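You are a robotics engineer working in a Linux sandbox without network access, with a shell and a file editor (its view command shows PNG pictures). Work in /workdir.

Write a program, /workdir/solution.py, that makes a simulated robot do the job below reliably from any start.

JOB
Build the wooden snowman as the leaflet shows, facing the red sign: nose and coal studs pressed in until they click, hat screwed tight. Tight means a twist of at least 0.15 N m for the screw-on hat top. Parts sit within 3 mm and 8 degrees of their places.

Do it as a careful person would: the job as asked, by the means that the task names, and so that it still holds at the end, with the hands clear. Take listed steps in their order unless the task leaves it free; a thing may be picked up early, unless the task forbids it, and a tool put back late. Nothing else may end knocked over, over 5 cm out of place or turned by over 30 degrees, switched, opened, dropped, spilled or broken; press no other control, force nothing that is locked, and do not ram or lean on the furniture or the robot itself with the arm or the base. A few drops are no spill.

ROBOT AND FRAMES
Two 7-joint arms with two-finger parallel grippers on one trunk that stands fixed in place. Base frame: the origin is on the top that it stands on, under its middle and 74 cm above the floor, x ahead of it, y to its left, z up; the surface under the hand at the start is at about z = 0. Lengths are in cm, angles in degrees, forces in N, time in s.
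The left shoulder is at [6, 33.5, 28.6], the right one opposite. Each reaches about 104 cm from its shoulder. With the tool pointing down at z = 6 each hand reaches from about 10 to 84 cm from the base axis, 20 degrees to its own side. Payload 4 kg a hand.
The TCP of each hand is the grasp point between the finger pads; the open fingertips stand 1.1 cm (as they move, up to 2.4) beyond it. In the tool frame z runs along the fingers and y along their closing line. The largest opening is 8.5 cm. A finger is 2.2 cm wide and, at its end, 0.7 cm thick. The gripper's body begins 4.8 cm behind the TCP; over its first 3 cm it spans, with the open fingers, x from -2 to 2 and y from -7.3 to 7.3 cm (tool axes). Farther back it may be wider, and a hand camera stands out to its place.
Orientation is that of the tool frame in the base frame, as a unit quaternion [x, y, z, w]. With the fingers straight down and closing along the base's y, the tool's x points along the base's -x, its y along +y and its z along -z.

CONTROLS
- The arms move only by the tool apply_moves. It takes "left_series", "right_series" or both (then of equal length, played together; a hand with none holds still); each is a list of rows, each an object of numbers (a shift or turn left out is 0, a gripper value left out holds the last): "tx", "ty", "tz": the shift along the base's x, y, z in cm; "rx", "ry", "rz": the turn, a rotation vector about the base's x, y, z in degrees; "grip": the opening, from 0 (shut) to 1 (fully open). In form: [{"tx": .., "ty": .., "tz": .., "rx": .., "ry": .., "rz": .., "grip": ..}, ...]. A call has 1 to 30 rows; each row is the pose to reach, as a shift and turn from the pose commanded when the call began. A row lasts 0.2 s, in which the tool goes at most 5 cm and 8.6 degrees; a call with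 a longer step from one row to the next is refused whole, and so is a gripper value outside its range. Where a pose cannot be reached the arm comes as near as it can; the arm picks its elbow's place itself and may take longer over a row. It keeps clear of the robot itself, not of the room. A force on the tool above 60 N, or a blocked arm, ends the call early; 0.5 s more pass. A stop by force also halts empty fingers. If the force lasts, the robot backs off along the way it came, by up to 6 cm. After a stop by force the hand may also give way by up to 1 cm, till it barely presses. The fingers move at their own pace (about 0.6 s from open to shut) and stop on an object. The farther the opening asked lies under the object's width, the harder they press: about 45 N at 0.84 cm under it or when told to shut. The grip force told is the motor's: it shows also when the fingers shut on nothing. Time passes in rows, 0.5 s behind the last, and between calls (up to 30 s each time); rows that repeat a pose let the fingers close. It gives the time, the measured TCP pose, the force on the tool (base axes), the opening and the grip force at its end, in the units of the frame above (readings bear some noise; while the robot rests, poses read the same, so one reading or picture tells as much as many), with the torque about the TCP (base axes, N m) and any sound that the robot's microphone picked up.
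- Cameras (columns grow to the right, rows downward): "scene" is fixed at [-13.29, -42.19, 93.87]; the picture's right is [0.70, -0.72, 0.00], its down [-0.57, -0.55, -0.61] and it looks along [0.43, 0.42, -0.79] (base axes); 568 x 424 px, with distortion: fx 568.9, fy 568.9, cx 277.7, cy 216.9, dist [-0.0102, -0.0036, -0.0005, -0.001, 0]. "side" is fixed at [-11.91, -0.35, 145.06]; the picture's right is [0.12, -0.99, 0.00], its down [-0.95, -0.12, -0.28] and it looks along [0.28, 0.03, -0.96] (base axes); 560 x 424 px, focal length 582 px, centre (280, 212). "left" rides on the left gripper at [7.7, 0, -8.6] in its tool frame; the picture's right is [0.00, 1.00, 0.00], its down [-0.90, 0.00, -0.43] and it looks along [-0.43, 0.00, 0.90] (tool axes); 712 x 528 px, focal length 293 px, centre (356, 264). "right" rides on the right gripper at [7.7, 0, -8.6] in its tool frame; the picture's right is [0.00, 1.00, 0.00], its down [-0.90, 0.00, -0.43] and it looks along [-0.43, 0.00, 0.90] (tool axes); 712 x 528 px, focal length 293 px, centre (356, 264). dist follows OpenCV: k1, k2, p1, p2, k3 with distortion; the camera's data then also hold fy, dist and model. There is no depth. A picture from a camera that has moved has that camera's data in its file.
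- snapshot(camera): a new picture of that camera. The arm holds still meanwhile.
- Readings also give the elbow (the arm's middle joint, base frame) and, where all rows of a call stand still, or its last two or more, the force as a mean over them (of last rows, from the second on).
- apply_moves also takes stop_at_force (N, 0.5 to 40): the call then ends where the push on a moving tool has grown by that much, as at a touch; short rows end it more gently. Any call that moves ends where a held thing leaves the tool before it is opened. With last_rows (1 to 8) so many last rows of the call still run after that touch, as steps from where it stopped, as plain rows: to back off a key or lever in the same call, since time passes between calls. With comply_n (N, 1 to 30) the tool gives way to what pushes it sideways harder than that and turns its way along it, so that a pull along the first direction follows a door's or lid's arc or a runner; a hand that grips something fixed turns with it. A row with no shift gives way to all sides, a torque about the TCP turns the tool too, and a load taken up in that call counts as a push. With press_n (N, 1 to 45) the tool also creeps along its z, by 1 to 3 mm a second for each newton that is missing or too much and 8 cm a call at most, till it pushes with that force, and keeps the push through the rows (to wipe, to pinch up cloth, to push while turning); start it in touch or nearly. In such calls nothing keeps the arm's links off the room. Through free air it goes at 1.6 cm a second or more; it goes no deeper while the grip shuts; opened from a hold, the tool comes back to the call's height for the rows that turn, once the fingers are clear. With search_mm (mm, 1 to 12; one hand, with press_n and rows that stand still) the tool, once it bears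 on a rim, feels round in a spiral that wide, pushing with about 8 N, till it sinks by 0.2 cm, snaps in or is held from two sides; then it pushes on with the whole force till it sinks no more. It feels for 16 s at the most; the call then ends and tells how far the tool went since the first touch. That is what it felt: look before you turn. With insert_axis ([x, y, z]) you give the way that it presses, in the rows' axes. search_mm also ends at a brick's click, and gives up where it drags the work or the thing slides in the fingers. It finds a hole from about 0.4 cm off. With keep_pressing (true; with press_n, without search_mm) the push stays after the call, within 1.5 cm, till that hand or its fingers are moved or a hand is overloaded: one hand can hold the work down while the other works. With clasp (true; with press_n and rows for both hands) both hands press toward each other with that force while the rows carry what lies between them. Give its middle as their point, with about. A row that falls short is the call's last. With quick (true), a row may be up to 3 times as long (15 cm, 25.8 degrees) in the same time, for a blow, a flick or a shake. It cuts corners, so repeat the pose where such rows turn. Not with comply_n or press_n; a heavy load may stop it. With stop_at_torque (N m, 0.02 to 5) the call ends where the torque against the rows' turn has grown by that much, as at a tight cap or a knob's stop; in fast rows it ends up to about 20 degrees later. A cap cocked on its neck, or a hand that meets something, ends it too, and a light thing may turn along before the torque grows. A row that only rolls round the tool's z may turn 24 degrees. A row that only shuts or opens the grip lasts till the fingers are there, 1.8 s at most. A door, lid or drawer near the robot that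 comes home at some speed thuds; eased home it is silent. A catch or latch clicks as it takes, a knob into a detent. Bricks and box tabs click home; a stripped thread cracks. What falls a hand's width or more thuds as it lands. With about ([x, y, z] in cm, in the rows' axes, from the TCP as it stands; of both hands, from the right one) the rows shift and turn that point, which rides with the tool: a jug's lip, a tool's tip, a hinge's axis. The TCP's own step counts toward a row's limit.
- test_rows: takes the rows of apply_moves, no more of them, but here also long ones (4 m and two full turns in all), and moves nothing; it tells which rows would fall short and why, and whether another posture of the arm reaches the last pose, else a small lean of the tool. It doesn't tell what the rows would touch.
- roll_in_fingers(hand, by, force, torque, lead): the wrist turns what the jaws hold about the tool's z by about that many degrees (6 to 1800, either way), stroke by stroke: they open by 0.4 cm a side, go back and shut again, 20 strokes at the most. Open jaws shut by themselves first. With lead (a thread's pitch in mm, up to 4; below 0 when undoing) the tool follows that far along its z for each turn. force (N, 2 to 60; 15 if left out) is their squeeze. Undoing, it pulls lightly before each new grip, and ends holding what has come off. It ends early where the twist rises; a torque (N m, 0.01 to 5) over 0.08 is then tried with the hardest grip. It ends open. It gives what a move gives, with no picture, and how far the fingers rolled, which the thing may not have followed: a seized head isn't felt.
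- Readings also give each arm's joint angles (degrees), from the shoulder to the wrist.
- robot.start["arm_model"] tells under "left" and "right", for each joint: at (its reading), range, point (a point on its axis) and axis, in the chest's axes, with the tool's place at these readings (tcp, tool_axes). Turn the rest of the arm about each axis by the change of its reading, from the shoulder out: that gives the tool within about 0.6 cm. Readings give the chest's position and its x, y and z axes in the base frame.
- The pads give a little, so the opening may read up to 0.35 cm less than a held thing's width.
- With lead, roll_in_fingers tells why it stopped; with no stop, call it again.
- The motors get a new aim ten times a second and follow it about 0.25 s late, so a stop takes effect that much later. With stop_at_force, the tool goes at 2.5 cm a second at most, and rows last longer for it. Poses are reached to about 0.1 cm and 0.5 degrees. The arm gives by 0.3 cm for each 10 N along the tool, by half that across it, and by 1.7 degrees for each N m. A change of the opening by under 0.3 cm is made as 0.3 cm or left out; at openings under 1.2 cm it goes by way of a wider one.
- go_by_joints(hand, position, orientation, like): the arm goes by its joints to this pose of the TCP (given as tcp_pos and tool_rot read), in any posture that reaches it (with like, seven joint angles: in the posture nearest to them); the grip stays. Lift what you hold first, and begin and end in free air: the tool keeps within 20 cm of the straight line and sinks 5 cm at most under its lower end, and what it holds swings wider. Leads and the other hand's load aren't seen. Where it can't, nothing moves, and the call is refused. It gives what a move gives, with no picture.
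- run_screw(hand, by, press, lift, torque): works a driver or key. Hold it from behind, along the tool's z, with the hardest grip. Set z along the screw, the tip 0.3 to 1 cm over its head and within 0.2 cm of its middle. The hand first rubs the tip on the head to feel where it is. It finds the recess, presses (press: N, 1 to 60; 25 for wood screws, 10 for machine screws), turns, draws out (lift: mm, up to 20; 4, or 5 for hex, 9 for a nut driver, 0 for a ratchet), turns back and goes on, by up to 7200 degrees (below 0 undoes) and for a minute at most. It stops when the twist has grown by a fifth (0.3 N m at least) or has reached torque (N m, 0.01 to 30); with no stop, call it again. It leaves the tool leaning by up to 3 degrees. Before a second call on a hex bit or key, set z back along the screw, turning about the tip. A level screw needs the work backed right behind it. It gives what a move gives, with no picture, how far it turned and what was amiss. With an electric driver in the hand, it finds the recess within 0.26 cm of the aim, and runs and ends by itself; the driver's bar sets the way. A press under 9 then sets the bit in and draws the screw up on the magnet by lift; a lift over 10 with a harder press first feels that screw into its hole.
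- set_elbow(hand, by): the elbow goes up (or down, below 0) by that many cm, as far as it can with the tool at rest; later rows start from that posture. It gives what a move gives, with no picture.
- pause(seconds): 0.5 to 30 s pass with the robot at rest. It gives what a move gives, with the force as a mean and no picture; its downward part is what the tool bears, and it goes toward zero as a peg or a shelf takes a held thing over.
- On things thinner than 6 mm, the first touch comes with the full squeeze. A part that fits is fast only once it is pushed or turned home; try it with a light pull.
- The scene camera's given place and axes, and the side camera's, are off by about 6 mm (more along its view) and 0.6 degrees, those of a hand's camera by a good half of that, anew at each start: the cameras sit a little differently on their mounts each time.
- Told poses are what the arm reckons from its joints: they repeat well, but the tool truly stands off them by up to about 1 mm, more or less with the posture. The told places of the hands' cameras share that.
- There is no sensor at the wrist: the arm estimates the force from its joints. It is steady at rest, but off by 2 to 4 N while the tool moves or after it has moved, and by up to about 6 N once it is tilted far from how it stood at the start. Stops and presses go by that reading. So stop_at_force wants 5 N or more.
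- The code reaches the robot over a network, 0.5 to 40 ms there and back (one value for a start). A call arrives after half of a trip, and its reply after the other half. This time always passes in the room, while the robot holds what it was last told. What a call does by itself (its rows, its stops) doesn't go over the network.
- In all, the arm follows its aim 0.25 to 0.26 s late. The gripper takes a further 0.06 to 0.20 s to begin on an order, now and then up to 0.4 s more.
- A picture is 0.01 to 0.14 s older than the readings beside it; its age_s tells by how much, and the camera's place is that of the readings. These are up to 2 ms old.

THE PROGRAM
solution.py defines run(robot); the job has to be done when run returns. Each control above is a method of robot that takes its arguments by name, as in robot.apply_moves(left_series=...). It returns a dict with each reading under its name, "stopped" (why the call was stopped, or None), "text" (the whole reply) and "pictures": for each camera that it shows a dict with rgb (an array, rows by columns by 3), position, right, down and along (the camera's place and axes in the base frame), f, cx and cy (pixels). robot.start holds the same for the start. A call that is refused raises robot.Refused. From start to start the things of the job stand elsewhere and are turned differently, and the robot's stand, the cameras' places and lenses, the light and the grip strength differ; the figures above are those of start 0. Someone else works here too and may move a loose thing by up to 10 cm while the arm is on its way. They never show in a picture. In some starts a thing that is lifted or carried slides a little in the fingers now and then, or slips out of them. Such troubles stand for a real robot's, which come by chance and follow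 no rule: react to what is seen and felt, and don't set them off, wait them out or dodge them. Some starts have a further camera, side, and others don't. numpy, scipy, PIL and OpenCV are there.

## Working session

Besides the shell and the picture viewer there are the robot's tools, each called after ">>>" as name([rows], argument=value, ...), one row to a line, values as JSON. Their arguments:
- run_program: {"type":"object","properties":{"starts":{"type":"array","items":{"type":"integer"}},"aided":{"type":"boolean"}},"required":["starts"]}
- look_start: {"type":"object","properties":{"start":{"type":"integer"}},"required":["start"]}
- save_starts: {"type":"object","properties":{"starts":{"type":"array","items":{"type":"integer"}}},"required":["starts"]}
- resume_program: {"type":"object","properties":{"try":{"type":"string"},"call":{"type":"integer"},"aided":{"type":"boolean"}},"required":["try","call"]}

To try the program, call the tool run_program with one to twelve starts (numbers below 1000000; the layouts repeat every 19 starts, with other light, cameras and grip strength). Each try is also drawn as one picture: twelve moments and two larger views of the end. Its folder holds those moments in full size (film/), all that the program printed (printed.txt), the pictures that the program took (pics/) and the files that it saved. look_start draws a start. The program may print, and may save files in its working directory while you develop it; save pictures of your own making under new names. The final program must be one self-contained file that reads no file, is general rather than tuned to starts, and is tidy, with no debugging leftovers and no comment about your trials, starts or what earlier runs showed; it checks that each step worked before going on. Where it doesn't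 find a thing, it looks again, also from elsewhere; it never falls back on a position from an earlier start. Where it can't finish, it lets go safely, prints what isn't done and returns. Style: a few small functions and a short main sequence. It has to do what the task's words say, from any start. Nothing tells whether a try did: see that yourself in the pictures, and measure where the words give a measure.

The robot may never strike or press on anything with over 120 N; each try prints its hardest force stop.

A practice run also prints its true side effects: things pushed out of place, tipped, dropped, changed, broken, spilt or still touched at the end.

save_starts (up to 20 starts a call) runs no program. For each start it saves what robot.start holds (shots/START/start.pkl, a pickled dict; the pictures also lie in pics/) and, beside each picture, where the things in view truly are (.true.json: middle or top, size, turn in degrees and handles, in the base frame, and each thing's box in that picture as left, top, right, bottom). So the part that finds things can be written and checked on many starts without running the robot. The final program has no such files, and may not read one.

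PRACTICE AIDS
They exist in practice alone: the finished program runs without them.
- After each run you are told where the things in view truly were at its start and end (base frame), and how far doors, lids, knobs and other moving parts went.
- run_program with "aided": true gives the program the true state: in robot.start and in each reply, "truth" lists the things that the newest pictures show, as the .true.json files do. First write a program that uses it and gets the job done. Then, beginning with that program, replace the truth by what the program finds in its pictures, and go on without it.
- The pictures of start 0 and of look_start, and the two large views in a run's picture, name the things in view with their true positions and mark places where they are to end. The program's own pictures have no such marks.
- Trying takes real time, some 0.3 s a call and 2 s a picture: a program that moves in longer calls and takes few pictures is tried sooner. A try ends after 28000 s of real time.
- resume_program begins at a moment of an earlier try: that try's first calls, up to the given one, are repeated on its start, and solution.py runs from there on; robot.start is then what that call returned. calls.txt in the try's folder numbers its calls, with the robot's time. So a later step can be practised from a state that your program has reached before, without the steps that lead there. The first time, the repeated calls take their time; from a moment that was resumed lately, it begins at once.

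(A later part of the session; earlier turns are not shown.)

```bash
cd /workdir; ls; wc -l src/* dev/*.py; cat src/a_geom.py src/b_robot.py src/c_kit.py
```

```text
dev
pics
runs
shots
solution.py
src
start0
    75 src/a_geom.py
   146 src/b_robot.py
   109 src/c_kit.py
    73 src/d_arm.py
    51 src/e_cell.py
   174 src/f_1look.py
    87 src/f_3eyes.py
   199 src/g_plan.py
   314 src/h_job.py
    36 dev/aided_eyes.py
    80 dev/base.py
   203 dev/core0.py
    12 dev/data.py
    59 dev/dry.py
    41 dev/exp1.py
    34 dev/exp2.py
    30 dev/exp3.py
    18 dev/exp4.py
    13 dev/exp5.py
    43 dev/exp6.py
    32 dev/expc.py
    27 dev/lay.py
    64 dev/log.py
     9 dev/mont.py
     6 dev/overview.py
    76 dev/replay.py
    26 dev/sitemap.py
    19 dev/t.py
    24 dev/vis.py
  2080 total
"""Builds the wooden snowman of the leaflet, one part at a time, by the two hand cameras.

Lengths are in cm and angles in degrees; a pose is a 4 x 4 matrix in the base frame.
Every part has its own z along its axis, and the stand and the balls face along their x.
"""
from collections import namedtuple

import cv2
import numpy as np
from numpy.linalg import inv, norm
from scipy.spatial import ConvexHull
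from scipy.spatial.transform import Rotation


class Trouble(Exception):
    """A step did not go as it should."""


# ---------------------------------------------------------------- poses

X, Y, Z = np.eye(3)
SAME = np.eye(4)


def unit(v):
    return np.asarray(v, float) / (norm(v, axis=-1, keepdims=True) + 1e-12)


def pose_of(place, axes):
    pose = np.zeros(np.broadcast_shapes(np.shape(place)[:-1], np.shape(axes)[:-2]) + (4, 4))
    pose[..., :3, :3], pose[..., :3, 3], pose[..., 3, 3] = axes, place, 1
    return pose


def shift(*v):
    return pose_of(v[0] if len(v) == 1 else v, np.eye(3))


def turn(axis, degrees):
    vector = np.multiply.outer(np.asarray(degrees, float), axis)
    axes = Rotation.from_rotvec(vector.reshape(-1, 3), degrees=True).as_matrix()
    return pose_of(np.zeros(3), axes.reshape(vector.shape + (3,)))


def apply(pose, points):
    return np.asarray(points) @ pose[:3, :3].T + pose[:3, 3]


def rotation_vector(pose):
    return Rotation.from_matrix(pose[..., :3, :3]).as_rotvec(degrees=True)


def heading(v):
    return np.degrees(np.arctan2(v[1], v[0]))


def angle(a, b):
    return np.degrees(np.arccos(np.clip(unit(a) @ unit(b), -1, 1)))


def lean(yaw, tilt):
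    """The tool pointing down, then tilted; a positive tilt lowers its camera."""
    return turn(Z, yaw) @ turn(Y, 180 - np.asarray(tilt))


def chain(a, b, radius, gap=None):
    """Spheres (x, y, z, radius) along a line."""
    count = int(norm(np.subtract(b, a)) / (gap or radius)) + 2
    return np.c_[np.linspace(a, b, count), np.full(count, radius)]


def placed(pose, spheres):
    return np.c_[apply(pose, spheres[:, :3]), spheres[:, 3]]


# ---------------------------------------------------------------- the robot's build

SIDE = dict(left=1, right=-1)
UPPER_ARM, FOREARM, HAND = 42.1, 31.4, 31.0
JOINT_LIMITS = np.array([125, 100, 175, 145, 175, 117, 175])
JOINT_EFFORT = np.array([1.5, 1.5, 1, 1, 1.2, 1.5, 0.5])
OPEN, PAD = 8.5, 1.1
CAMERA, SIGHT = np.array([7.685, 0, -8.607]), unit([-0.2, 0, 1])
TRUNK = np.vstack(
    [[[0, 0, 1.5, 5.6], [0, 0, 6, 4.8]], chain([-0.5, 0, 10], [-18, 0, 83], 2.3)]
    + [chain([-11, y, 9.4], [6.3, y, 9.4], 1.2) for y in (-1.6, 0, 1.6)]
    + [chain([6, y, 0], [6, y, 28.6], 5.1, 3) for y in (-33, 33)])
HAND_BODY = np.array([[0, 0, -1, 3.7], [0, 3.5, -6, 4], [0, -3.5, -6, 4], [6, 0, -12, 5]], float)


def shoulder(hand):
    return np.array([6, 33 * SIDE[hand], 28.6])


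def fingertip(width):
    """How far the fingertips stand beyond the TCP at this opening."""
    return np.sqrt(5.715 ** 2 - (width / 2 - 0.49) ** 2) - 3.25


def hand_boxes(width):
    """Rounded boxes (middle, half size, radius) in the tool frame, the four of the fingertips first."""
    tip, half = fingertip(width), width / 2
    out = max(6.2, half + 3.1)
    link = (half + 3.1 + out) / 4
    finger = [(0, half + .38, tip - 1.9, PAD, .38, 1.9, 0), (0, half + 1.05, tip - 2.2, 1, .35, 1.6, 0),
              (0, half + 1.7, tip - 4.35, 1.7, 1.4, .95, 0),
              (0, link + half / 2 + .15, tip - 5.9, 2, link - half / 2 - .15, .9, 0)]
    body = [(0, 0, -7.2, 2, out, 2.4, 0), (0, 0, -18, 0, 0, 7, 3.9), (8.1, 0, -9.6, .6, .4, .6, 1.1),
            (5.4, 0, -11, 1.5, 0, .4, .5), (5.8, 0, -14.6, 1.2, 3.5, .5, 1.2),
            (-4.2, 0, -9.85, 1.1, 1.6, 1.85, 0), (0, 0, -HAND, 0, 0, 0, 6)]
    return np.array([(x, side * y, *rest) for x, y, *rest in finger for side in (1, -1)] + body, float)


def hand_gaps(tools, width, spheres):
    """For each tool pose and box: the room to the spheres, and the height over the table."""
    boxes, axes, place = hand_boxes(width), tools[:, :3, :3], tools[:, :3, 3]
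    height = axes[:, 2] @ boxes[:, :3].T + place[:, 2:] - abs(axes[:, 2]) @ boxes[:, 3:6].T - boxes[:, 6]
    local = (spheres[:, :3] - place[:, None]) @ axes
    near = (abs(local - [2, 0, -17]) - spheres[:, 3:] < [11.5, 10.5, 23]).all(-1)
    tool, sphere = np.nonzero(near)
    outside = np.maximum(abs(local[near][:, None] - boxes[:, :3]) - boxes[:, 3:6], 0)
    room = np.full(height.shape, 3.0)
    np.minimum.at(room, tool, norm(outside, axis=-1) - spheres[sphere, 3:] - boxes[:, 6])
    return room, height


def link_gap(a, b, spheres):
    """The room between each line from a to b and the spheres."""
    line, offset = (b - a)[..., None, :], spheres[:, :3] - a[..., None, :]
    along = np.clip((offset * line).sum(-1) / (line * line).sum(-1), 0, 1)
    return (norm(offset - along[..., None] * line, axis=-1) - spheres[:, 3]).min(-1)


def arm_gap(hand, tools, elbow, wrist, spheres):
    """The room that the upper arm and the forearm have, also from the hand."""
    top = np.broadcast_to(shoulder(hand), elbow.shape)
    spheres = spheres[(spheres[:, 2] + spheres[:, 3] > 9) & (norm(spheres[:, :2] - shoulder(hand)[:2], axis=1) > 1)]
    spheres = spheres[np.unique(spheres[:, :3] // 2, axis=0, return_index=True)[1]]
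    gaps = [link_gap(top, elbow, spheres) - 6.5, link_gap(elbow, wrist, spheres) - 6, elbow[..., 2] - 12]
    for x, z, radius in ((0, -3, 6), (5, -12, 6)):
        offset = tools[..., :3, :] @ [x, 0, z, 1] - top
        along = np.clip((offset * (elbow - top)).sum(-1, keepdims=True) / UPPER_ARM ** 2, 0, 1)
        gaps.append(norm(offset - along * (elbow - top), axis=-1) - radius - 5)
    return np.min(gaps, axis=0)


def euler_zyz(axes, flip):
    sign = np.where(flip, -1.0, 1.0)
    return np.degrees(np.stack([np.arctan2(sign * axes[..., 1, 2], sign * axes[..., 0, 2]),
                                sign * np.arccos(np.clip(axes[..., 2, 2], -1, 1)),
                                np.arctan2(sign * axes[..., 2, 1], -sign * axes[..., 2, 0])], -1))


def joint_signs(hand):
    return np.array([-1, 0, 1, 0, 1, 0, 1]) * SIDE[hand] + [0, 1, 0, 1, 0, 1, 0]


def posture(hand, tools, swivel, flip):
    """Joint angles, elbow and wrist for tool poses, the elbow swung that far from its highest place."""
    axes = tools[..., :3, :3]
    wrist = tools[..., :3, 3] - HAND * axes[..., 2]
    reach = norm(wrist - shoulder(hand), axis=-1, keepdims=True)
    out = (wrist - shoulder(hand)) / reach
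    cosine = np.clip((UPPER_ARM ** 2 + reach ** 2 - FOREARM ** 2) / (2 * UPPER_ARM * reach), -1, .9999)
    up, swivel = unit(Z - out[..., 2:] * out), np.radians(swivel)
    upper = cosine * out + np.sqrt(1 - cosine ** 2) * (np.cos(swivel) * up + np.sin(swivel) * np.cross(out, up))
    elbow = shoulder(hand) + UPPER_ARM * upper
    fore = unit(wrist - elbow)
    hinge = unit(np.cross(upper, fore))
    first = np.stack([np.cross(hinge, upper), hinge, upper], -1)
    second = np.stack([np.cross(hinge, fore), hinge, fore], -2)
    bend = np.degrees(np.arccos(np.clip((upper * fore).sum(-1, keepdims=True), -1, 1)))
    joints = [euler_zyz(first, first[..., 2, 0] > 0), bend, euler_zyz(second @ axes * [-1, -1, 1], flip)]
    return np.concatenate(joints, -1) * joint_signs(hand), elbow, wrist


def forward(hand, joints):
    """Tool pose, elbow and wrist at these joint angles."""
    q = np.moveaxis(joints * joint_signs(hand), -1, 0)
    elbow = shift(shoulder(hand)) @ turn(Z, q[0]) @ turn(Y, q[1]) @ turn(Z, q[2]) @ shift(0, 0, UPPER_ARM)
    wrist = elbow @ turn(Y, q[3]) @ shift(0, 0, FOREARM)
    tool = wrist @ turn(Z, q[4]) @ turn(Y, q[5]) @ turn(Z, q[6] + 180) @ shift(0, 0, HAND)
    return tool, elbow[..., :3, 3], wrist[..., :3, 3]


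def joint_margin(joints):
    """About how many degrees a posture is from a joint's end or a stretched elbow."""
    return np.minimum(((JOINT_LIMITS - abs(joints)) * [2, 1, 9, 2.5, 1, 1.5, 1]).min(-1), joints[..., 3] - 22)


def best_postures(hand, paths, spheres, near):
    """For each path of tool poses: its best posture's merit (below 0: none) and first joint angles."""
    merit, start = np.full(len(paths), -1.0), np.zeros((len(paths), 7))
    for swivel in (0, -15, 15, -30, 30, -45, 45, -60, 60):
        room = None
        for flip in (False, True):
            joints, elbow, wrist = posture(hand, paths, swivel, flip)
            margin = np.minimum(joint_margin(joints), 2 * (abs(joints[..., 5]) - 8)).min(1)
            margin = np.minimum(margin, 90 - abs(np.diff(joints[..., 4:], axis=1)).max((1, 2)))
            effort = 0.1 * abs(swivel) + 0.02 * abs(joints[:, 0] - near) @ JOINT_EFFORT
            if not ((margin > 5) & (1 - effort / 50 > merit)).any():
                continue
            room = arm_gap(hand, paths, elbow, wrist, spheres).min(1) if room is None else room
            margin = np.minimum(margin, 6 * room)
            value = np.where(margin > 5, np.maximum(np.minimum(margin, 25) / 25 - effort / 50, 0.01), -1)
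            better = value > merit
            merit[better], start[better] = value[better], joints[better, 0]
    return merit, start


def nearest_posture(hand, tool, near):
    """The joint angles for a tool pose that are most like the given ones; None if it is out of reach."""
    swivels = np.arange(-100, 101, 5.0)[:, None]
    tools = np.broadcast_to(tool, (len(swivels), 4, 4))
    joints = np.vstack([posture(hand, tools, swivels, flip)[0] for flip in (False, True)])
    twin = joints * [1, -1, 1, 1, 1, 1, 1] - np.sign(joints) * [180, 0, 180, 0, 0, 0, 0]
    joints = np.vstack([joints, twin])
    joints = joints[joint_margin(joints) > -5]
    return joints[np.argmin((joints - near) ** 2 @ JOINT_EFFORT)] if len(joints) else None


# ---------------------------------------------------------------- the kit

DISC, ROD, PLATE = 7.0, 18.6, 1.8
PITCH, TIGHT = 1.4, 0.22
BALLS = dict(big=(2.85, 5.4), middle=(2.45, 4.5), head=(2.05, 3.7))


def ball_profile(radius, height):
    z = radius * np.sin(np.linspace(-1, 1, 17) * np.arcsin(height / 2 / radius))
    return np.c_[z + height / 2, np.sqrt(radius ** 2 - z ** 2)].ravel()


def socket(ball, yaw=0, up=0):
    """A place on a ball's skin, its z pointing out."""
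    radius, height = BALLS[ball]
    return shift(0, 0, height / 2) @ turn(Z, yaw) @ turn(Y, 90 - up) @ shift(0, 0, radius)


# The convex pieces of each part: a colour, then height and radius in turn.
PROFILES = dict(
    stand=[('wood', 0, DISC, 1.6, DISC, PLATE, 6.8), ('steel', PLATE, .4, ROD, .4)],
    scarf=[('red', 0, 1.45, .2, 1.7, .7, 1.7, .9, 1.45)],
    brim=[('black', 0, 2.05, .4, 2.05), ('red', .4, 1.2, 1.1, 1.2)],
    hat=[('black', 0, 1.4, 2.4, 1.4)],
    stud=[('wood', 0, .3, 1, .3), ('black', 1, .7, 1.8, .7, 2, .5)],
    nose=[('wood', 0, .3, 1.1, .3), ('orange', 1.1, .62, 1.9, .62, 3.6, .1)],
    tree=[('brown', 0, .3, 2, .3), ('fir', 2, 1.55, 3.4, .8), ('fir', 3.4, 1.15, 4.9, .5), ('fir', 4.9, .8, 7.1, .02)],
    twig=[('brown', 0, .3, 3.9, .3), ('white', 3.9, .58, 4.4, .58), ('fir', 4.4, .55, 4.7, .7, 5.6, .7, 6.1, .2)],
    broom=[('wood', 0, .3, 5.3, .3), ('straw', 5.3, .35, 7, .72, 8.8, .87)],
    **{name: [('white', *ball_profile(*size))] for name, size in BALLS.items()})

# Where a part can be gripped, and at what tilts of the tool from its axis, the better ones first.
Hold = namedtuple('Hold', 'height width depth tilts ledge', defaults=[0])
STEEP = (0, -20, 20, -35, 35, -50, 50, -65, 65)
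FLAT = (-80, 80, -100, 100, -120, 120, -140, 140)
HOLDS = dict(
    stand=[Hold(16.5, .8, 1, STEEP[:5])],
    big=[Hold(2.7, 5.7, 1.3, (42, -57, 50, -65, 35, 60, 0) + FLAT)],
    middle=[Hold(2.25, 4.9, 1.3, (42, -57, 50, -65, 35, -48, 60, 0) + FLAT)],
    head=[Hold(1.85, 4.1, 1.2, STEEP + FLAT)],
    scarf=[Hold(.45, 3.75, .35, STEEP + FLAT + (180,))],
    brim=[Hold(.85, 2.55, .35, STEEP, ledge=.37), Hold(.2, 4.5, .5, STEEP + FLAT)],
    hat=[Hold(1.6, 2.8, 1, (0,)), Hold(1.2, 2.8, .8, STEEP[1:] + FLAT)],
    stud=[Hold(2.3, 1.4, .6, (-90, 90)), Hold(1.5, 1.4, .5, (-60, 60, -35, 35, -120, 120, -140, 140))],
    nose=[Hold(2.35, 1.25, .5, (-104, 104)), Hold(1.5, 1.25, .5, (-80, 80, -130, 130, -60, 60))],
    tree=[Hold(2.1, 3.1, .5, STEEP + FLAT[:4])],
    twig=[Hold(5.2, 1.4, .7, STEEP + FLAT[:4])],
    broom=[Hold(7.8, 1.65, .9, STEEP + FLAT[:4])])

# How far from upright the parts rest on the table, the better way first.
RESTS = dict(stand=(0,), big=(0, 90), middle=(0, 90), head=(0, 90), scarf=(0,), brim=(0, 50), hat=(0, 90),
             stud=(90,), nose=(104,), tree=(0, 108), twig=(85,), broom=(86,))

# The leaflet's steps in their order: what each part goes on, where, and how far it slides to get there.
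Seat = namedtuple('Seat', 'base pose depth')
SEATS = {name: Seat('stand', shift(0, 0, z), ROD - z)
         for name, z in dict(big=PLATE, middle=7.2, scarf=11.7, head=12.6, brim=16.3, hat=17.4).items()}
SEATS.update(
    stud1=Seat('big', socket('big') @ shift(0, 0, -.95), .95),
    stud2=Seat('middle', socket('middle') @ shift(0, 0, -.95), .95),
    nose=Seat('head', socket('head') @ shift(0, 0, -1.05), 1.05),
    broom=Seat('stand', shift(1.5, 5, .4), 1.4),
    tree=Seat('stand', shift(-.6, -5, .4), 1.4),
    twig1=Seat('middle', socket('middle', 90, 35) @ shift(0, 0, -1.4), 1.4),
    twig2=Seat('middle', socket('middle', -90, 35) @ shift(0, 0, -1.4), 1.4))
PUSH_FITS = ('stud1', 'stud2', 'nose')
FASTENED = ('hat', *PUSH_FITS)


def kind(name):
    return name.rstrip('12')


def ring(radius, z, count):
    around = np.linspace(0, 2 * np.pi, count, endpoint=False)
    return np.c_[radius * np.cos(around), radius * np.sin(around), np.full(count, z)]


def filling(profile):
    """Spheres that about fill a turned piece."""
    heights, radii = np.reshape(profile, (-1, 2)).T
    size = min(radii.max(), np.ptp(heights) / 2, .9)
    spheres = []
    for z in np.linspace(heights[0] + size, heights[-1] - size, int(np.ptp(heights) / size - .5)):
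        radius = np.interp(z, heights, radii)
        spheres.append([0, 0, z, min(radius, 1.1 * size)])
        for r in np.arange(radius - size, .1, -1.4 * size):
            spheres += [[*point, 1.1 * size] for point in ring(r, z, int(5 * r / size) + 4)]
    return np.array(spheres)


def slab(pose, length, width, radius):
    reach = length / 2 - radius, width / 2 - radius
    rows = np.linspace(-reach[1], reach[1], int(width / radius / 1.5) + 1)
    return placed(pose, np.vstack([chain([-reach[0], y, 0], [reach[0], y, 0], 1.1 * radius, 1.5 * radius) for y in rows]))


LEAFLET = turn(X, 63) @ shift(0, 14.85, 0)
BODIES = {name: np.vstack([filling(piece[1:]) for piece in pieces]) for name, pieces in PROFILES.items()}
BODIES.update({name: np.array([[0, 0, height / 2, radius]]) for name, (radius, height) in BALLS.items()})
BODIES.update(board=slab(shift(0, 0, .9), 21.2, 10.6, .9),
              leaflet=np.vstack([slab(LEAFLET @ shift(0, 0, -1.2), 43.5, 31, 1.5), chain([-16, 13, 5], [16, 13, 5], 6)]))


def lowest(name, pose):
    """The height of a part's lowest point."""
    heights, radii = np.concatenate([piece[1:] for piece in PROFILES[kind(name)]]).reshape(-1, 2).T
    return pose[2, 3] + (heights * pose[2, 2] - radii * norm(pose[:2, 2])).min()
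```

```bash
cd /workdir; cat src/d_arm.py src/e_cell.py src/g_plan.py
```

```text
# ---------------------------------------------------------------- one arm

class Arm:
    """Moves one arm from the pose that it reads, and raises Trouble where a move goes wrong."""

    def __init__(self, robot, hand):
        self.robot, self.hand = robot, hand
        self.held_width = self.way_out = self.base = None
        self.bias = self.local = SAME
        self.read(robot.start)

    @property
    def pose(self):
        return self.bias @ self.reading @ self.local

    def read(self, reply):
        def get(reading):
            return np.array(reply[f'{self.hand}_{reading}'])
        self.reply = reply
        self.reading = pose_of(get('tcp_pos'), Rotation.from_quat(get('tool_rot')).as_matrix())
        self.joints, self.width = get('joint angles'), float(get('gripper_width'))
        if self.held_width is not None and self.width < 0.6 * self.held_width:
            self.held_width = None
            raise Trouble('the part slipped out of the fingers')

    def rows(self, rows, **options):
        self.read(self.robot.apply_moves(**{f'{self.hand}_series': rows}, **options))

    def move(self, pose, speed=15, touch=None):
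        """Goes straight to a pose, in cm a second. With touch (N) it tells whether it got there untouched."""
        change = np.r_[pose[:3, 3] - self.pose[:3, 3], rotation_vector(pose @ inv(self.pose))]
        count = min(int(max(norm(change[:3]) / (0.2 * speed), norm(change[3:]) / 6)) + 1, 29)
        keys = 'tx', 'ty', 'tz', 'rx', 'ry', 'rz'
        rows = [dict(zip(keys, (change * min(i / count, 1)).tolist())) for i in range(1, count + 2)]
        self.rows(rows, **({'stop_at_force': touch} if touch else {}))
        if touch and self.reply['stopped']:
            return False
        self.check(pose)
        return True

    def step(self, way, **options):
        return self.move(shift(way) @ self.pose, **options)

    def hop(self, pose, joints):
        """Goes to a pose by the joints, to keep the posture that was planned."""
        quaternion = Rotation.from_matrix(pose[:3, :3]).as_quat()
        try:
            self.read(self.robot.go_by_joints(hand=self.hand, position=pose[:3, 3].tolist(),
                                              orientation=quaternion.tolist(), like=joints.tolist()))
            self.check(pose)
        except self.robot.Refused:
            self.move(pose)

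    def check(self, pose):
        if self.reply['stopped']:
            raise Trouble(f'the {self.hand} arm was stopped: {self.reply["stopped"]}')
        if norm(self.pose[:3, 3] - pose[:3, 3]) > 1.2 or norm(rotation_vector(pose @ inv(self.pose))) > 5:
            raise Trouble(f'the {self.hand} arm fell short')

    def fingers(self, width):
        self.held_width = None
        if abs(min(width, OPEN) - self.width) > 0.25:
            self.rows([{'grip': min(width / OPEN, 1)}] * 2)

    def press(self, way, force, **options):
        self.rows([{}] * 3, press_n=force, insert_axis=unit(way).tolist(), **options)

    def roll(self, degrees, torque):
        """Screws what lies between the fingers in, and tells whether the twist rose to that torque."""
        self.held_width = None
        self.read(self.robot.roll_in_fingers(hand=self.hand, by=degrees, force=15, torque=torque, lead=PITCH))
        return 'torque asked' in (self.reply['stopped'] or '')

# ---------------------------------------------------------------- what is where

class Thing:
    """Something on the table (base None), in a hand or on another part."""

    def __init__(self, name, base, local):
        self.name, self.base, self.local = name, base, local

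    @property
    def pose(self):
        return self.local if self.base is None else self.base.pose @ self.local

    def body(self):
        return placed(self.pose, BODIES[kind(self.name)])

    def rides_on(self, other):
        return self.base is other or isinstance(self.base, Thing) and self.base.rides_on(other)


class Cell:
    """The arms, the things that have been found, and the parts that are fastened."""

    def __init__(self, robot):
        self.robot = robot
        self.arms = [Arm(robot, hand) for hand in SIDE]
        self.things = {}
        self.clutter = np.zeros((0, 4))
        self.fastened = set()
        self.chance = np.random.default_rng(0)

    def other(self, arm):
        return self.arms[arm is self.arms[0]]

    def load(self, arm):
        return next((thing for thing in self.things.values() if thing.base is arm), None)

    def is_busy(self, arm):
        return arm.way_out is not None or self.load(arm) is not None

    def seat(self, name):
        return self.things[SEATS[name].base].pose @ SEATS[name].pose

    def obstacles(self, arm, skip=(), other_parked=False):
        other = self.other(arm)
        tool, elbow, wrist = forward(other.hand, parking(other)[1] if other_parked else other.joints)
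        limbs = [chain(shoulder(other.hand), elbow, 6.5, 4), chain(elbow, wrist, 6, 4),
                 chain(wrist, apply(tool, [0, 0, -12]), 6, 4), placed(tool, HAND_BODY)]
        things = [thing.body() for name, thing in self.things.items() if name not in skip and not thing.rides_on(arm)]
        return np.vstack([TRUNK, self.clutter] + limbs + things)

# ---------------------------------------------------------------- planning moves

Way = namedtuple('Way', 'value arm index path joints')
ROLLS = turn(Z, np.arange(0, 360, 7.5))
HOVER, LIFT = 8.0, 3.5
SPARE, LOOSE = 1.4, 0.8


def parking(arm):
    pose = shift(10, 62 * SIDE[arm.hand], 38) @ lean(-90 * SIDE[arm.hand], 0)
    return pose, posture(arm.hand, pose, 0, False)[0]


def is_parked(arm):
    return norm(arm.pose[:3, 3] - parking(arm)[0][:3, 3]) < 2


def approach(tools, way):
    """Straight paths that end at these tool poses and begin that far away."""
    shares = np.linspace(1, 0, min(int(norm(way, axis=-1).max() / 1.2), 8) + 2)
    return shift(shares[:, None] * np.reshape(way, (-1, 1, 3))) @ tools[:, None]


def rate(cell, arm, paths, widths, skip=()):
    """For each path of tool poses: how roomy and easy it is (up to 1; below 0: impossible), and its first posture."""
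    spheres = cell.obstacles(arm, skip, other_parked=not cell.is_busy(cell.other(arm)))
    near = spheres[norm(spheres[:, :2] - paths[0, -1, :2, 3], axis=1) < 45]
    merit, joints = np.ones(len(paths)), np.zeros((len(paths), 7))
    for tools in paths.swapaxes(0, 1)[::-1]:
        for width in widths:
            able = merit > 0
            room, height = hand_gaps(tools[able], width, near)
            tips, rest = room[:, :4].min(1), np.minimum(room, height)[:, 4:].min(1)
            clear = (tips > 0.08) & (rest > 0.25) & (height.min(1) > 0.08)
            value = 0.4 * np.minimum(tips / 0.8, 1) + 0.6 * np.minimum(rest / 1.8, 1)
            merit[able] = np.minimum(merit[able], np.where(clear, value, -1))
    able = merit > 0
    if able.any():
        few = np.unique(np.linspace(0, paths.shape[1] - 1, 4).round().astype(int))
        ease, joints[able] = best_postures(arm.hand, paths[able][:, few], spheres, arm.joints)
        merit[able] = np.where(ease > 0, (merit[able] + ease) / 2, -1)
    return merit, joints


def pick_best(cell, arm, paths, merit, joints, costs):
    value = merit - costs - 0.1 * is_parked(arm) + cell.chance.normal(0, 0.015, len(merit))
    index = np.argmax(np.where(merit > 0, value, -np.inf))
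    return [Way(value[index], arm, index, paths[index], joints[index])] if merit[index] > 0 else []


def best_of(ways):
    return max(ways, key=lambda way: way.value, default=None)


def best_way(cell, paths, widths, skip=(), costs=0, arms=None):
    """The best arm and path among these; None if none is possible."""
    return best_of([way for arm in arms or cell.arms
                    for way in pick_best(cell, arm, paths, *rate(cell, arm, paths, widths, skip), costs)])


def grips(name, pose, hold, tilt):
    """Tool poses in a part's frame, all round its axis; the first comes from above, its fingertips off the ground."""
    yaw = heading(-pose[2, :2] * np.sign(tilt + 0.1))
    tool = pose @ shift(0, 0, hold.height) @ lean(yaw, tilt)
    spare, side, down = tool[2, 3] - lowest(name, pose) - hold.ledge - 0.13, abs(tool[2, 0]), -tool[2, 2]
    if down < 0.3:
        return None
    edge = PAD if side < 0.05 else np.clip((spare - hold.depth * down) / side, min(spare / (side + down), PAD), PAD)
    depth = min(hold.depth, (spare - edge * side) / down)
    if min(edge, depth) < 0.18:
        return None
    return ROLLS @ inv(pose) @ tool @ shift(np.sign(tool[2, 0]) * (PAD - edge), 0, depth - fingertip(hold.width))


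def plan_transfer(cell, name, goal, way, any_roll, holds):
    """How to take a part so that it can be brought to a goal from that way off: the way to it, the grip, the hold."""
    pose, best = cell.things[name].pose, None
    cost = 0
    for hold, tilt in [(hold, tilt) for hold in holds for tilt in hold.tilts]:
        around = grips(name, pose, hold, tilt)
        if around is None or best and best[0].value > 0.9 - cost:
            continue
        level = abs((pose @ around)[:, 2, 1]) < 0.15
        tools, widths = pose @ around[level], (hold.width, min(hold.width + SPARE, OPEN))
        paths = np.concatenate([approach(tools, -HOVER * tools[:, :3, 2]), approach(tools, LIFT * Z)[:, ::-1]], 1)
        for arm in cell.arms if level.any() else ():
            merit, joints = rate(cell, arm, paths, widths, [name])
            if merit.max() > 0:
                ends = rate(cell, arm, approach(goal @ around, way), (hold.width, hold.width + LOOSE), [name])[0]
                merit = np.minimum(merit, ends.max() if any_roll else ends[level])
            for found in pick_best(cell, arm, paths, merit, joints, cost):
                if best is None or found.value > best[0].value:
                    best = found, around[level][found.index], hold
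        cost += 0.08 * (best is not None)
    return best


def clearance(cell, arm, postures):
    """The room that the arm, the hand and its load have in each posture."""
    tools, elbow, wrist = forward(arm.hand, postures)
    spheres, load = cell.obstacles(arm), cell.load(arm)
    room = np.minimum(*hand_gaps(tools, arm.width, spheres)).min(1)
    room = np.minimum(room, arm_gap(arm.hand, tools, elbow, wrist, spheres) + 1)
    if load:
        body = placed(load.local, BODIES[kind(load.name)])
        centres = body[:, :3] @ tools[:, :3, :3].swapaxes(1, 2) + tools[:, None, :3, 3]
        room = np.minimum(room, (centres[..., 2] - body[:, 3]).min(1))
        for i, part in enumerate(centres):
            near = spheres[norm(spheres[:, :3] - part[0], axis=1) - spheres[:, 3] < 20]
            gaps = norm(part[:, None] - near[:, :3], axis=-1) - near[:, 3] - body[:, 3:]
            room[i] = gaps.min(initial=room[i])
    return room, tools[:, :3, 3]


def between(corners, degrees):
    legs = [np.linspace(a, b, int((abs(b - a) * JOINT_EFFORT).max() / degrees) + 2)[1:]
            for a, b in zip(corners, corners[1:]) if abs(b - a).max() > 0.5]
    return np.vstack([corners[:1]] + legs)


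def raised(hand, pose, joints, height, back):
    """The posture with the tool drawn back and up to a height, as far as the arm gets."""
    for share in (1, 0.7, 0.4):
        above = shift(0, 0, share * max(height - pose[2, 3], 0)) @ pose @ shift(0, 0, -share * back)
        found = joints if np.allclose(above, pose) else nearest_posture(hand, above, joints)
        if found is not None and joint_margin(found) > 0:
            return found
    return joints


def route(cell, arm, pose, joints):
    """Postures that lead to a pose clear of everything, by the lowest way that is found."""
    start = nearest_posture(arm.hand, arm.pose, arm.joints)
    start = arm.joints if start is None else start
    for attempt in range(200):
        height = 5 * (attempt % 8) + 3
        back = cell.chance.uniform(0, 10, 2) * (attempt > 30)
        corners = [start, raised(arm.hand, arm.pose, start, height, back[0]),
                   raised(arm.hand, pose, joints, height, back[1]), joints]
        if attempt >= 16:
            corners.insert(2, (corners[1] + corners[2]) / 2 + cell.chance.normal(0, min(attempt / 2, 35), 7))
        postures = between(corners, 2.5)
        room, places = clearance(cell, arm, postures)
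        gone = np.r_[0, np.cumsum(norm(np.diff(places, axis=0), axis=1))]
        needed = np.minimum(room[0] + 0.1 * gone, room[-1] + 0.1 * (gone[-1] - gone)) - 0.15
        if (room > np.minimum(needed, 2 if attempt < 8 else 1)).all() and joint_margin(postures[1:]).min(initial=0) > -6:
            return corners
    raise Trouble(f'there is no free way for the {arm.hand} arm')


def drive(cell, arm, pose, joints):
    """Goes there in hops, short ones with a load."""
    for posture_now in between(route(cell, arm, pose, joints), 20 if cell.load(arm) else 55)[1:]:
        arm.hop(forward(arm.hand, posture_now)[0], posture_now)
    if norm(arm.pose[:3, 3] - pose[:3, 3]) > 0.5:
        arm.move(pose)


def park(cell, arm):
    if not is_parked(arm):
        drive(cell, arm, *parking(arm))


def reach(cell, way, width, purpose):
    """Brings an arm to the start of a way, the other one parked, and notes how it gets out again."""
    if way is None:
        raise Trouble(f'there is no way {purpose}')
    arm, empty = way.arm, cell.load(way.arm) is None
    if not cell.is_busy(cell.other(arm)):
        park(cell, cell.other(arm))
    if empty:
        arm.fingers(min(width, arm.width))
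    drive(cell, arm, way.path[0], way.joints)
    if empty:
        arm.fingers(width)
    arm.way_out = way.path[0], width
    return arm


def back_out(cell, arm):
    """Opens a hand that carries nothing, and withdraws the way that it came."""
    if arm.way_out is not None:
        (pose, width), arm.way_out = arm.way_out, None
        if cell.load(arm) is None:
            arm.fingers(width)
        arm.move(pose, speed=8)


def view(cell, point, direction, distance, arms=None):
    """Takes a picture of a point from about that direction."""
    tools = np.concatenate([ROLLS[::2] @ lean(0, tilt) for tilt in range(-75, 60, 15)])
    tools = shift(point) @ tools @ shift(-CAMERA - distance * SIGHT)
    off = np.degrees(np.arccos(np.clip(-tools[:, :3, :3] @ SIGHT @ unit(direction), -1, 1)))
    arms = arms or [arm for arm in cell.arms if not cell.is_busy(arm)]
    way = best_way(cell, approach(tools[off < 50], Z / 2), [4, OPEN], costs=(off[off < 50] / 45) ** 2, arms=arms)
    arm = reach(cell, way, way and way.arm.width, 'to look there')
    arm.way_out = None
    cell.eyes.look(arm)
```

```bash
cd /workdir; cat src/h_job.py
```

```text
# ---------------------------------------------------------------- handling the parts

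def survey(cell):
    """Looks over the whole table from above, and finds what is missing."""
    for arm in sorted(cell.arms, key=is_parked):
        for x, y in ((38, 28), (14, 28), (24, 2)):
            point = np.array([x, y * SIDE[arm.hand], 0]) + cell.chance.normal(0, 1.5, 3)
            view(cell, point, [-0.25, 0, 1], 42, [arm])
    cell.eyes.find()


def search(cell, name):
    survey(cell)
    if name not in cell.things:
        raise Trouble(f'the {kind(name)} is not in sight')


def face(cell, name):
    """Looks at a ball from its front."""
    pose = cell.things[name].pose @ socket(name)
    view(cell, pose[:3, 3], pose[:3, 2] + 0.8 * Z, 19)


def take(cell, name, plan):
    way, grip, hold = plan
    arm = reach(cell, way, hold.width + SPARE, f'to the {kind(name)}')
    part = cell.things[name]
    planned = part.pose @ grip
    cell.eyes.look(arm)
    tool = part.pose @ grip
    if norm(tool[:3, 3] - planned[:3, 3]) > 0.8 or norm(rotation_vector(tool @ inv(planned))) > 12:
        raise Trouble(f'the {kind(name)} does not lie as it did')
    arm.move(tool @ shift(0, 0, 1 - HOVER))
    if not arm.move(tool, touch=12):
        raise Trouble(f'something is in the way to the {kind(name)}')
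    arm.move(tool)
    arm.fingers(0)
    if abs(arm.width - hold.width) > 0.4:
        cell.eyes.forget(name)
        raise Trouble(f'the fingers missed the {kind(name)}')
    arm.held_width, arm.way_out = arm.width, None
    local = inv(arm.pose) @ part.pose
    cell.eyes.put(name, arm, shift(0, -apply(local, hold.height * Z)[1], 0) @ local)
    arm.step(LIFT * Z, speed=5)


def widths_of(arm):
    return arm.width, arm.width + LOOSE


def free_spots(cell, name):
    """Places on the table with room all round, the handiest first."""
    spots = np.array([(x, y, 0) for x in range(16, 42, 3) for y in range(-36, 40, 3)], float)
    others = [thing.body() for thing in cell.things.values() if thing.name != name]
    spheres = np.vstack([TRUNK, cell.clutter, placed(cell.site, np.array([[0, 0, 0, DISC + 4]]))] + others)
    spheres = spheres[spheres[:, 2] < 12]
    room = (norm(spots[:, None, :2] - spheres[:, :2], axis=-1) - spheres[:, 3]).min(1)
    merit = np.minimum(room, 9) - 0.06 * norm(spots - cell.things[name].pose[:3, 3], axis=1)
    merit += cell.chance.normal(0, 0.3, len(spots)) - 0.1 * abs(spots[:, 0] - 30) - 0.03 * abs(spots[:, 1])
    return spots[np.argsort(-merit)]


def rests(cell, name):
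    """Poses to put a part down in, the better ones first, and whether it may be rolled about its axis there."""
    if name == 'stand':
        yield cell.site @ shift(0.05 * Z), False
        return
    spots = free_spots(cell, name)
    for tilt in RESTS[kind(name)]:
        for attempt, drop in enumerate((0.05, 0.05, 0.05, 0.4, 0.4, 0.9, 0.9)):
            yaw = cell.chance.uniform(0, 360) if tilt else 180
            pose = shift(spots[3 * attempt]) @ turn(Z, yaw) @ turn(Y, tilt) @ shift(0, 0, -HOLDS[kind(name)][0].height)
            yield shift(0, 0, drop - lowest(name, pose)) @ pose, bool(tilt or attempt or name not in BALLS)


def put_down(cell, arm):
    part = cell.load(arm)
    for goal, any_roll in rests(cell, part.name):
        tools = goal @ (ROLLS if any_roll else ROLLS[:1]) @ inv(part.local)
        way = best_way(cell, approach(tools, LIFT * Z), widths_of(arm), arms=[arm])
        if way:
            break
    reach(cell, way, widths_of(arm)[1], f'to put the {kind(part.name)} down')
    arm.move(way.path[-1], touch=7)
    pose = part.pose
    cell.eyes.put(part.name, None, shift(0, 0, -lowest(part.name, pose)) @ pose)
    back_out(cell, arm)
    view(cell, part.pose[:3, 3], Z - 0.4 * X, 32 if part.name == 'stand' else 22)


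def set_aside(cell, name):
    """Moves a part to where it's out of the way or easier to take."""
    for goal, any_roll in rests(cell, name):
        plan = plan_transfer(cell, name, goal, LIFT * Z, any_roll, HOLDS[kind(name)])
        if plan:
            take(cell, name, plan)
            return put_down(cell, plan[0].arm)
    raise Trouble(f'the {kind(name)} cannot be gripped')


def in_the_way(cell, site):
    """The loose parts that lie where the stand and the hands need room."""
    return [name for name, thing in cell.things.items() if name in SEATS and thing.base is None
            and (norm(thing.body()[:, :2] - site[:2, 3], axis=1) < DISC + 2 + thing.body()[:, 2]).any()]


def choose_site(cell):
    """Where the stand is to be: facing the robot, with room for a hand on either side."""
    stand, best = cell.things['stand'].pose, None
    fixed = np.vstack([cell.clutter] + [cell.things[name].body() for name in ('board', 'leaflet') if name in cell.things])
    for x in range(29, 38):
        for y in range(2, 25):
            site = shift(x, y, 0) @ turn(Z, 180)
            room = (norm(fixed[:, :2] - [x, y], axis=1) - fixed[:, 3]).min() - DISC
            merit = min(room, 5) - len(in_the_way(cell, site)) - 0.3 * abs(x - 33) - 0.1 * abs(y - 13)
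            if best is None or merit > best[0]:
                best = merit, site
    return best[1]


def set_up(cell, name):
    blocking = in_the_way(cell, cell.site)
    set_aside(cell, blocking[0] if blocking else name)


def entry(name):
    """How far from its seat a part starts on its straight way in."""
    return SEATS[name].depth + 2.2


def stop_gap(name):
    """How far from its seat a part is let go."""
    return 0.25 if name in PUSH_FITS else dict(hat=0.75, tree=0.4).get(name, 0.05)


def fetch(cell, name):
    if name in BALLS:
        face(cell, name)
    seat = cell.seat(name)
    goal, way = seat @ shift(stop_gap(name) * Z), (entry(name) - stop_gap(name)) * seat[:3, 2]
    plan = plan_transfer(cell, name, goal, way, name not in BALLS, HOLDS[kind(name)][:1])
    if plan:
        take(cell, name, plan)
    else:
        set_aside(cell, name)


def insert(cell, name):
    """Brings a held part before its rod or hole, lines it up by sight, slides it in and lets go."""
    part, seat = cell.things[name], SEATS[name]
    arm, rolls, end = part.base, ROLLS[:1] if name in BALLS else ROLLS, stop_gap(name)

    def tool(gap, roll):
        return cell.seat(name) @ shift(gap * Z) @ roll @ inv(part.local)

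    axis = cell.seat(name)[:3, 2]
    way = best_way(cell, approach(tool(end, rolls), (entry(name) - end) * axis), widths_of(arm), arms=[arm])
    if way is None:
        return put_down(cell, arm)
    roll = rolls[way.index]
    reach(cell, way, widths_of(arm)[1], f'to the place of the {kind(name)}')
    for gap in (1.2, 0.4):
        cell.eyes.look(arm)
        arm.move(tool(seat.depth + gap, roll), speed=5)
    arm.move(tool(seat.depth + 0.3, roll))
    if not arm.move(tool(max(seat.depth - 1.2, end), roll), touch=8) and name != 'hat':
        arm.press(-axis, 8, search_mm=3)
    left = (part.pose[:3, 3] - cell.seat(name)[:3, 3]) @ axis - end
    if left > 0.3 and name != 'hat':
        arm.step(-left * axis, touch=10)
    cell.eyes.look(arm)
    local = inv(cell.things[seat.base].pose) @ part.pose
    if norm(local[:3, 3] - seat.pose[:3, 3]) > end + 0.45:
        raise Trouble(f'the {kind(name)} did not go in')
    if name == 'hat':
        arm.roll(540, TIGHT)
    twist = heading((inv(seat.pose) @ local)[:, 0])
    cell.eyes.put(name, cell.things[seat.base], seat.pose @ shift(end * (name in FASTENED) * Z) @ turn(Z, twist))
    back_out(cell, arm)
    face(cell, name) if name in BALLS else cell.eyes.look(arm)


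def straighten(cell, name):
    """Turns a ball on the rod till it faces the sign."""
    ball, hold = cell.things[name], HOLDS[name][0]
    back = turn(Z, -heading(ball.local[:, 0]))
    around = np.concatenate([shift(hold.height * Z) @ ROLLS[::2] @ lean(0, tilt) for tilt in (0, 42, -57, -70, -85)])
    around = around @ shift(0, 0, 1 - fingertip(hold.width))
    before, after = ball.pose @ around, ball.pose @ back @ around
    paths = np.concatenate([approach(before, -5 * before[:, :3, 2]), approach(after, -5 * after[:, :3, 2])[:, ::-1]], 1)
    way = best_way(cell, paths, (hold.width, hold.width + SPARE), [name])
    arm = reach(cell, way, hold.width + SPARE, f'to turn the {name} ball')
    if not arm.move(before[way.index], touch=10):
        raise Trouble(f'something is in the way to the {name} ball')
    arm.fingers(0)
    arm.move(after[way.index])
    arm.way_out = way.path[-1], hold.width + SPARE
    cell.eyes.put(name, ball.base, ball.local @ back)
    back_out(cell, arm)
    face(cell, name)


def click_in(cell, name):
    """Pinches a stud or the nose home against the back of its ball."""
    ball = cell.things[SEATS[name].base]
    radius, height = BALLS[ball.name]
    span = 2 * radius + PROFILES[kind(name)][-1][-2] - SEATS[name].depth
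    tilts = np.arange(-50, -91, -8)
    around = np.array([shift(span / 2 + 0.1 - radius, 0, height / 2) @ lean(yaw, tilt) for yaw in (90, -90) for tilt in tilts])
    around = around @ shift(0, 0, 0.9 - fingertip(span))
    tools = ball.pose @ around
    way = best_way(cell, approach(tools, -6 * tools[:, :3, 2]), (span, OPEN), [ball.name, name])
    arm = reach(cell, way, OPEN, f'to press the {kind(name)} in')
    cell.eyes.look(arm)
    if not arm.move(ball.pose @ around[way.index], touch=10):
        raise Trouble(f'something is in the way to the {kind(name)}')
    for width in (span + 0.1, span - 0.3, 0):
        arm.fingers(width)
        if arm.reply.get('heard'):
            break
    home = arm.reply.get('heard') and arm.width < span + 0.2 or abs(arm.width - span) < 0.12
    if home:
        cell.fastened.add(name)
        cell.eyes.put(name, ball, SEATS[name].pose)
    back_out(cell, arm)
    face(cell, ball.name)
    if not home:
        raise Trouble(f'the {kind(name)} did not click')


def hold_stand(cell, arm):
    """Presses the stand to the table with shut fingers."""
    tools = np.array([turn(Z, yaw) @ shift(5.4, 0, PLATE + 0.75) @ lean(aside, tilt) @ shift(0, 0, -fingertip(0))
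                      for yaw in range(30, 360, 30) for aside in (-30, 0, 30) for tilt in (-48, -60)])
    tools = cell.things['stand'].pose @ tools
    tools[:, 2, 3] += PAD * abs(tools[:, 2, 0]) - 0.35
    way = best_way(cell, approach(tools, -4 * tools[:, :3, 2]), [0], arms=[arm])
    reach(cell, way, 0, 'to hold the stand')
    arm.move(way.path[-1], touch=8)
    arm.press(-Z, 20, keep_pressing=True)


def screw_tight(cell, name):
    """One hand holds the stand while the other screws the hat down."""
    hat, hold = cell.things[name], HOLDS[name][0]
    around = grips(name, hat.pose, hold, 0)
    way = best_way(cell, approach(hat.pose @ around, 5 * Z), (hold.width, hold.width + SPARE), [name])
    arm = reach(cell, way, hold.width + SPARE, 'to the hat')
    hold_stand(cell, cell.other(arm))
    cell.eyes.look(arm)
    if not arm.move(hat.pose @ around[way.index], touch=10):
        raise Trouble('something is in the way to the hat')
    tight = any(arm.roll(900, TIGHT) for _ in range(4))
    cell.eyes.put(name, hat.base, SEATS[name].pose)
    back_out(cell, arm)
    back_out(cell, cell.other(arm))
    cell.eyes.look(arm)
    if not tight or hat.local[2, 3] > SEATS[name].pose[2, 3] + 0.25:
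        raise Trouble('the hat is not tight')
    cell.fastened.add(name)


# ---------------------------------------------------------------- the job

def need(cell, name):
    """The action that a part needs next; None if it is done."""
    part = cell.things.get(name)
    if part is None:
        return search
    if name == 'stand':
        off = inv(cell.site) @ part.pose
        built_on = any(thing.base is part for thing in cell.things.values())
        return None if built_on or norm(off[:3, 3]) < 1.5 and abs(heading(off[:, 0])) < 10 else set_up
    if part.base in cell.arms:
        return insert
    if part.base is not cell.things[SEATS[name].base]:
        return fetch
    if name in BALLS and abs(heading(part.local[:, 0])) > 3.5:
        return straighten
    if name in FASTENED and name not in cell.fastened:
        return screw_tight if name == 'hat' else click_in
    return None


def next_step(cell):
    return next(((action, name) for name in ('stand', *SEATS) if (action := need(cell, name))), None)


def recover(cell, keep=None):
    """Gets the hands out of a tight place, and puts down what they hold, but for the part to keep."""
    for arm in cell.arms:
        if cell.load(arm) and arm.held_width is None:
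            cell.eyes.forget(cell.load(arm).name)
        back_out(cell, arm)
        if cell.load(arm) and cell.load(arm).name != keep:
            put_down(cell, arm)


def run(robot):
    cell = Cell(robot)
    survey(cell)
    cell.site = choose_site(cell)
    troubles = 0
    while troubles < 6 and (step := next_step(cell)):
        action, name = step
        try:
            action(cell, name)
        except Trouble as trouble:
            print(f'{name}: {trouble}')
            troubles += 1
            recover(cell, name if name != 'stand' else None)
    for arm in cell.arms:
        park(cell, arm)
    print('done' if next_step(cell) is None else f'not done: {next_step(cell)[1]}')
```

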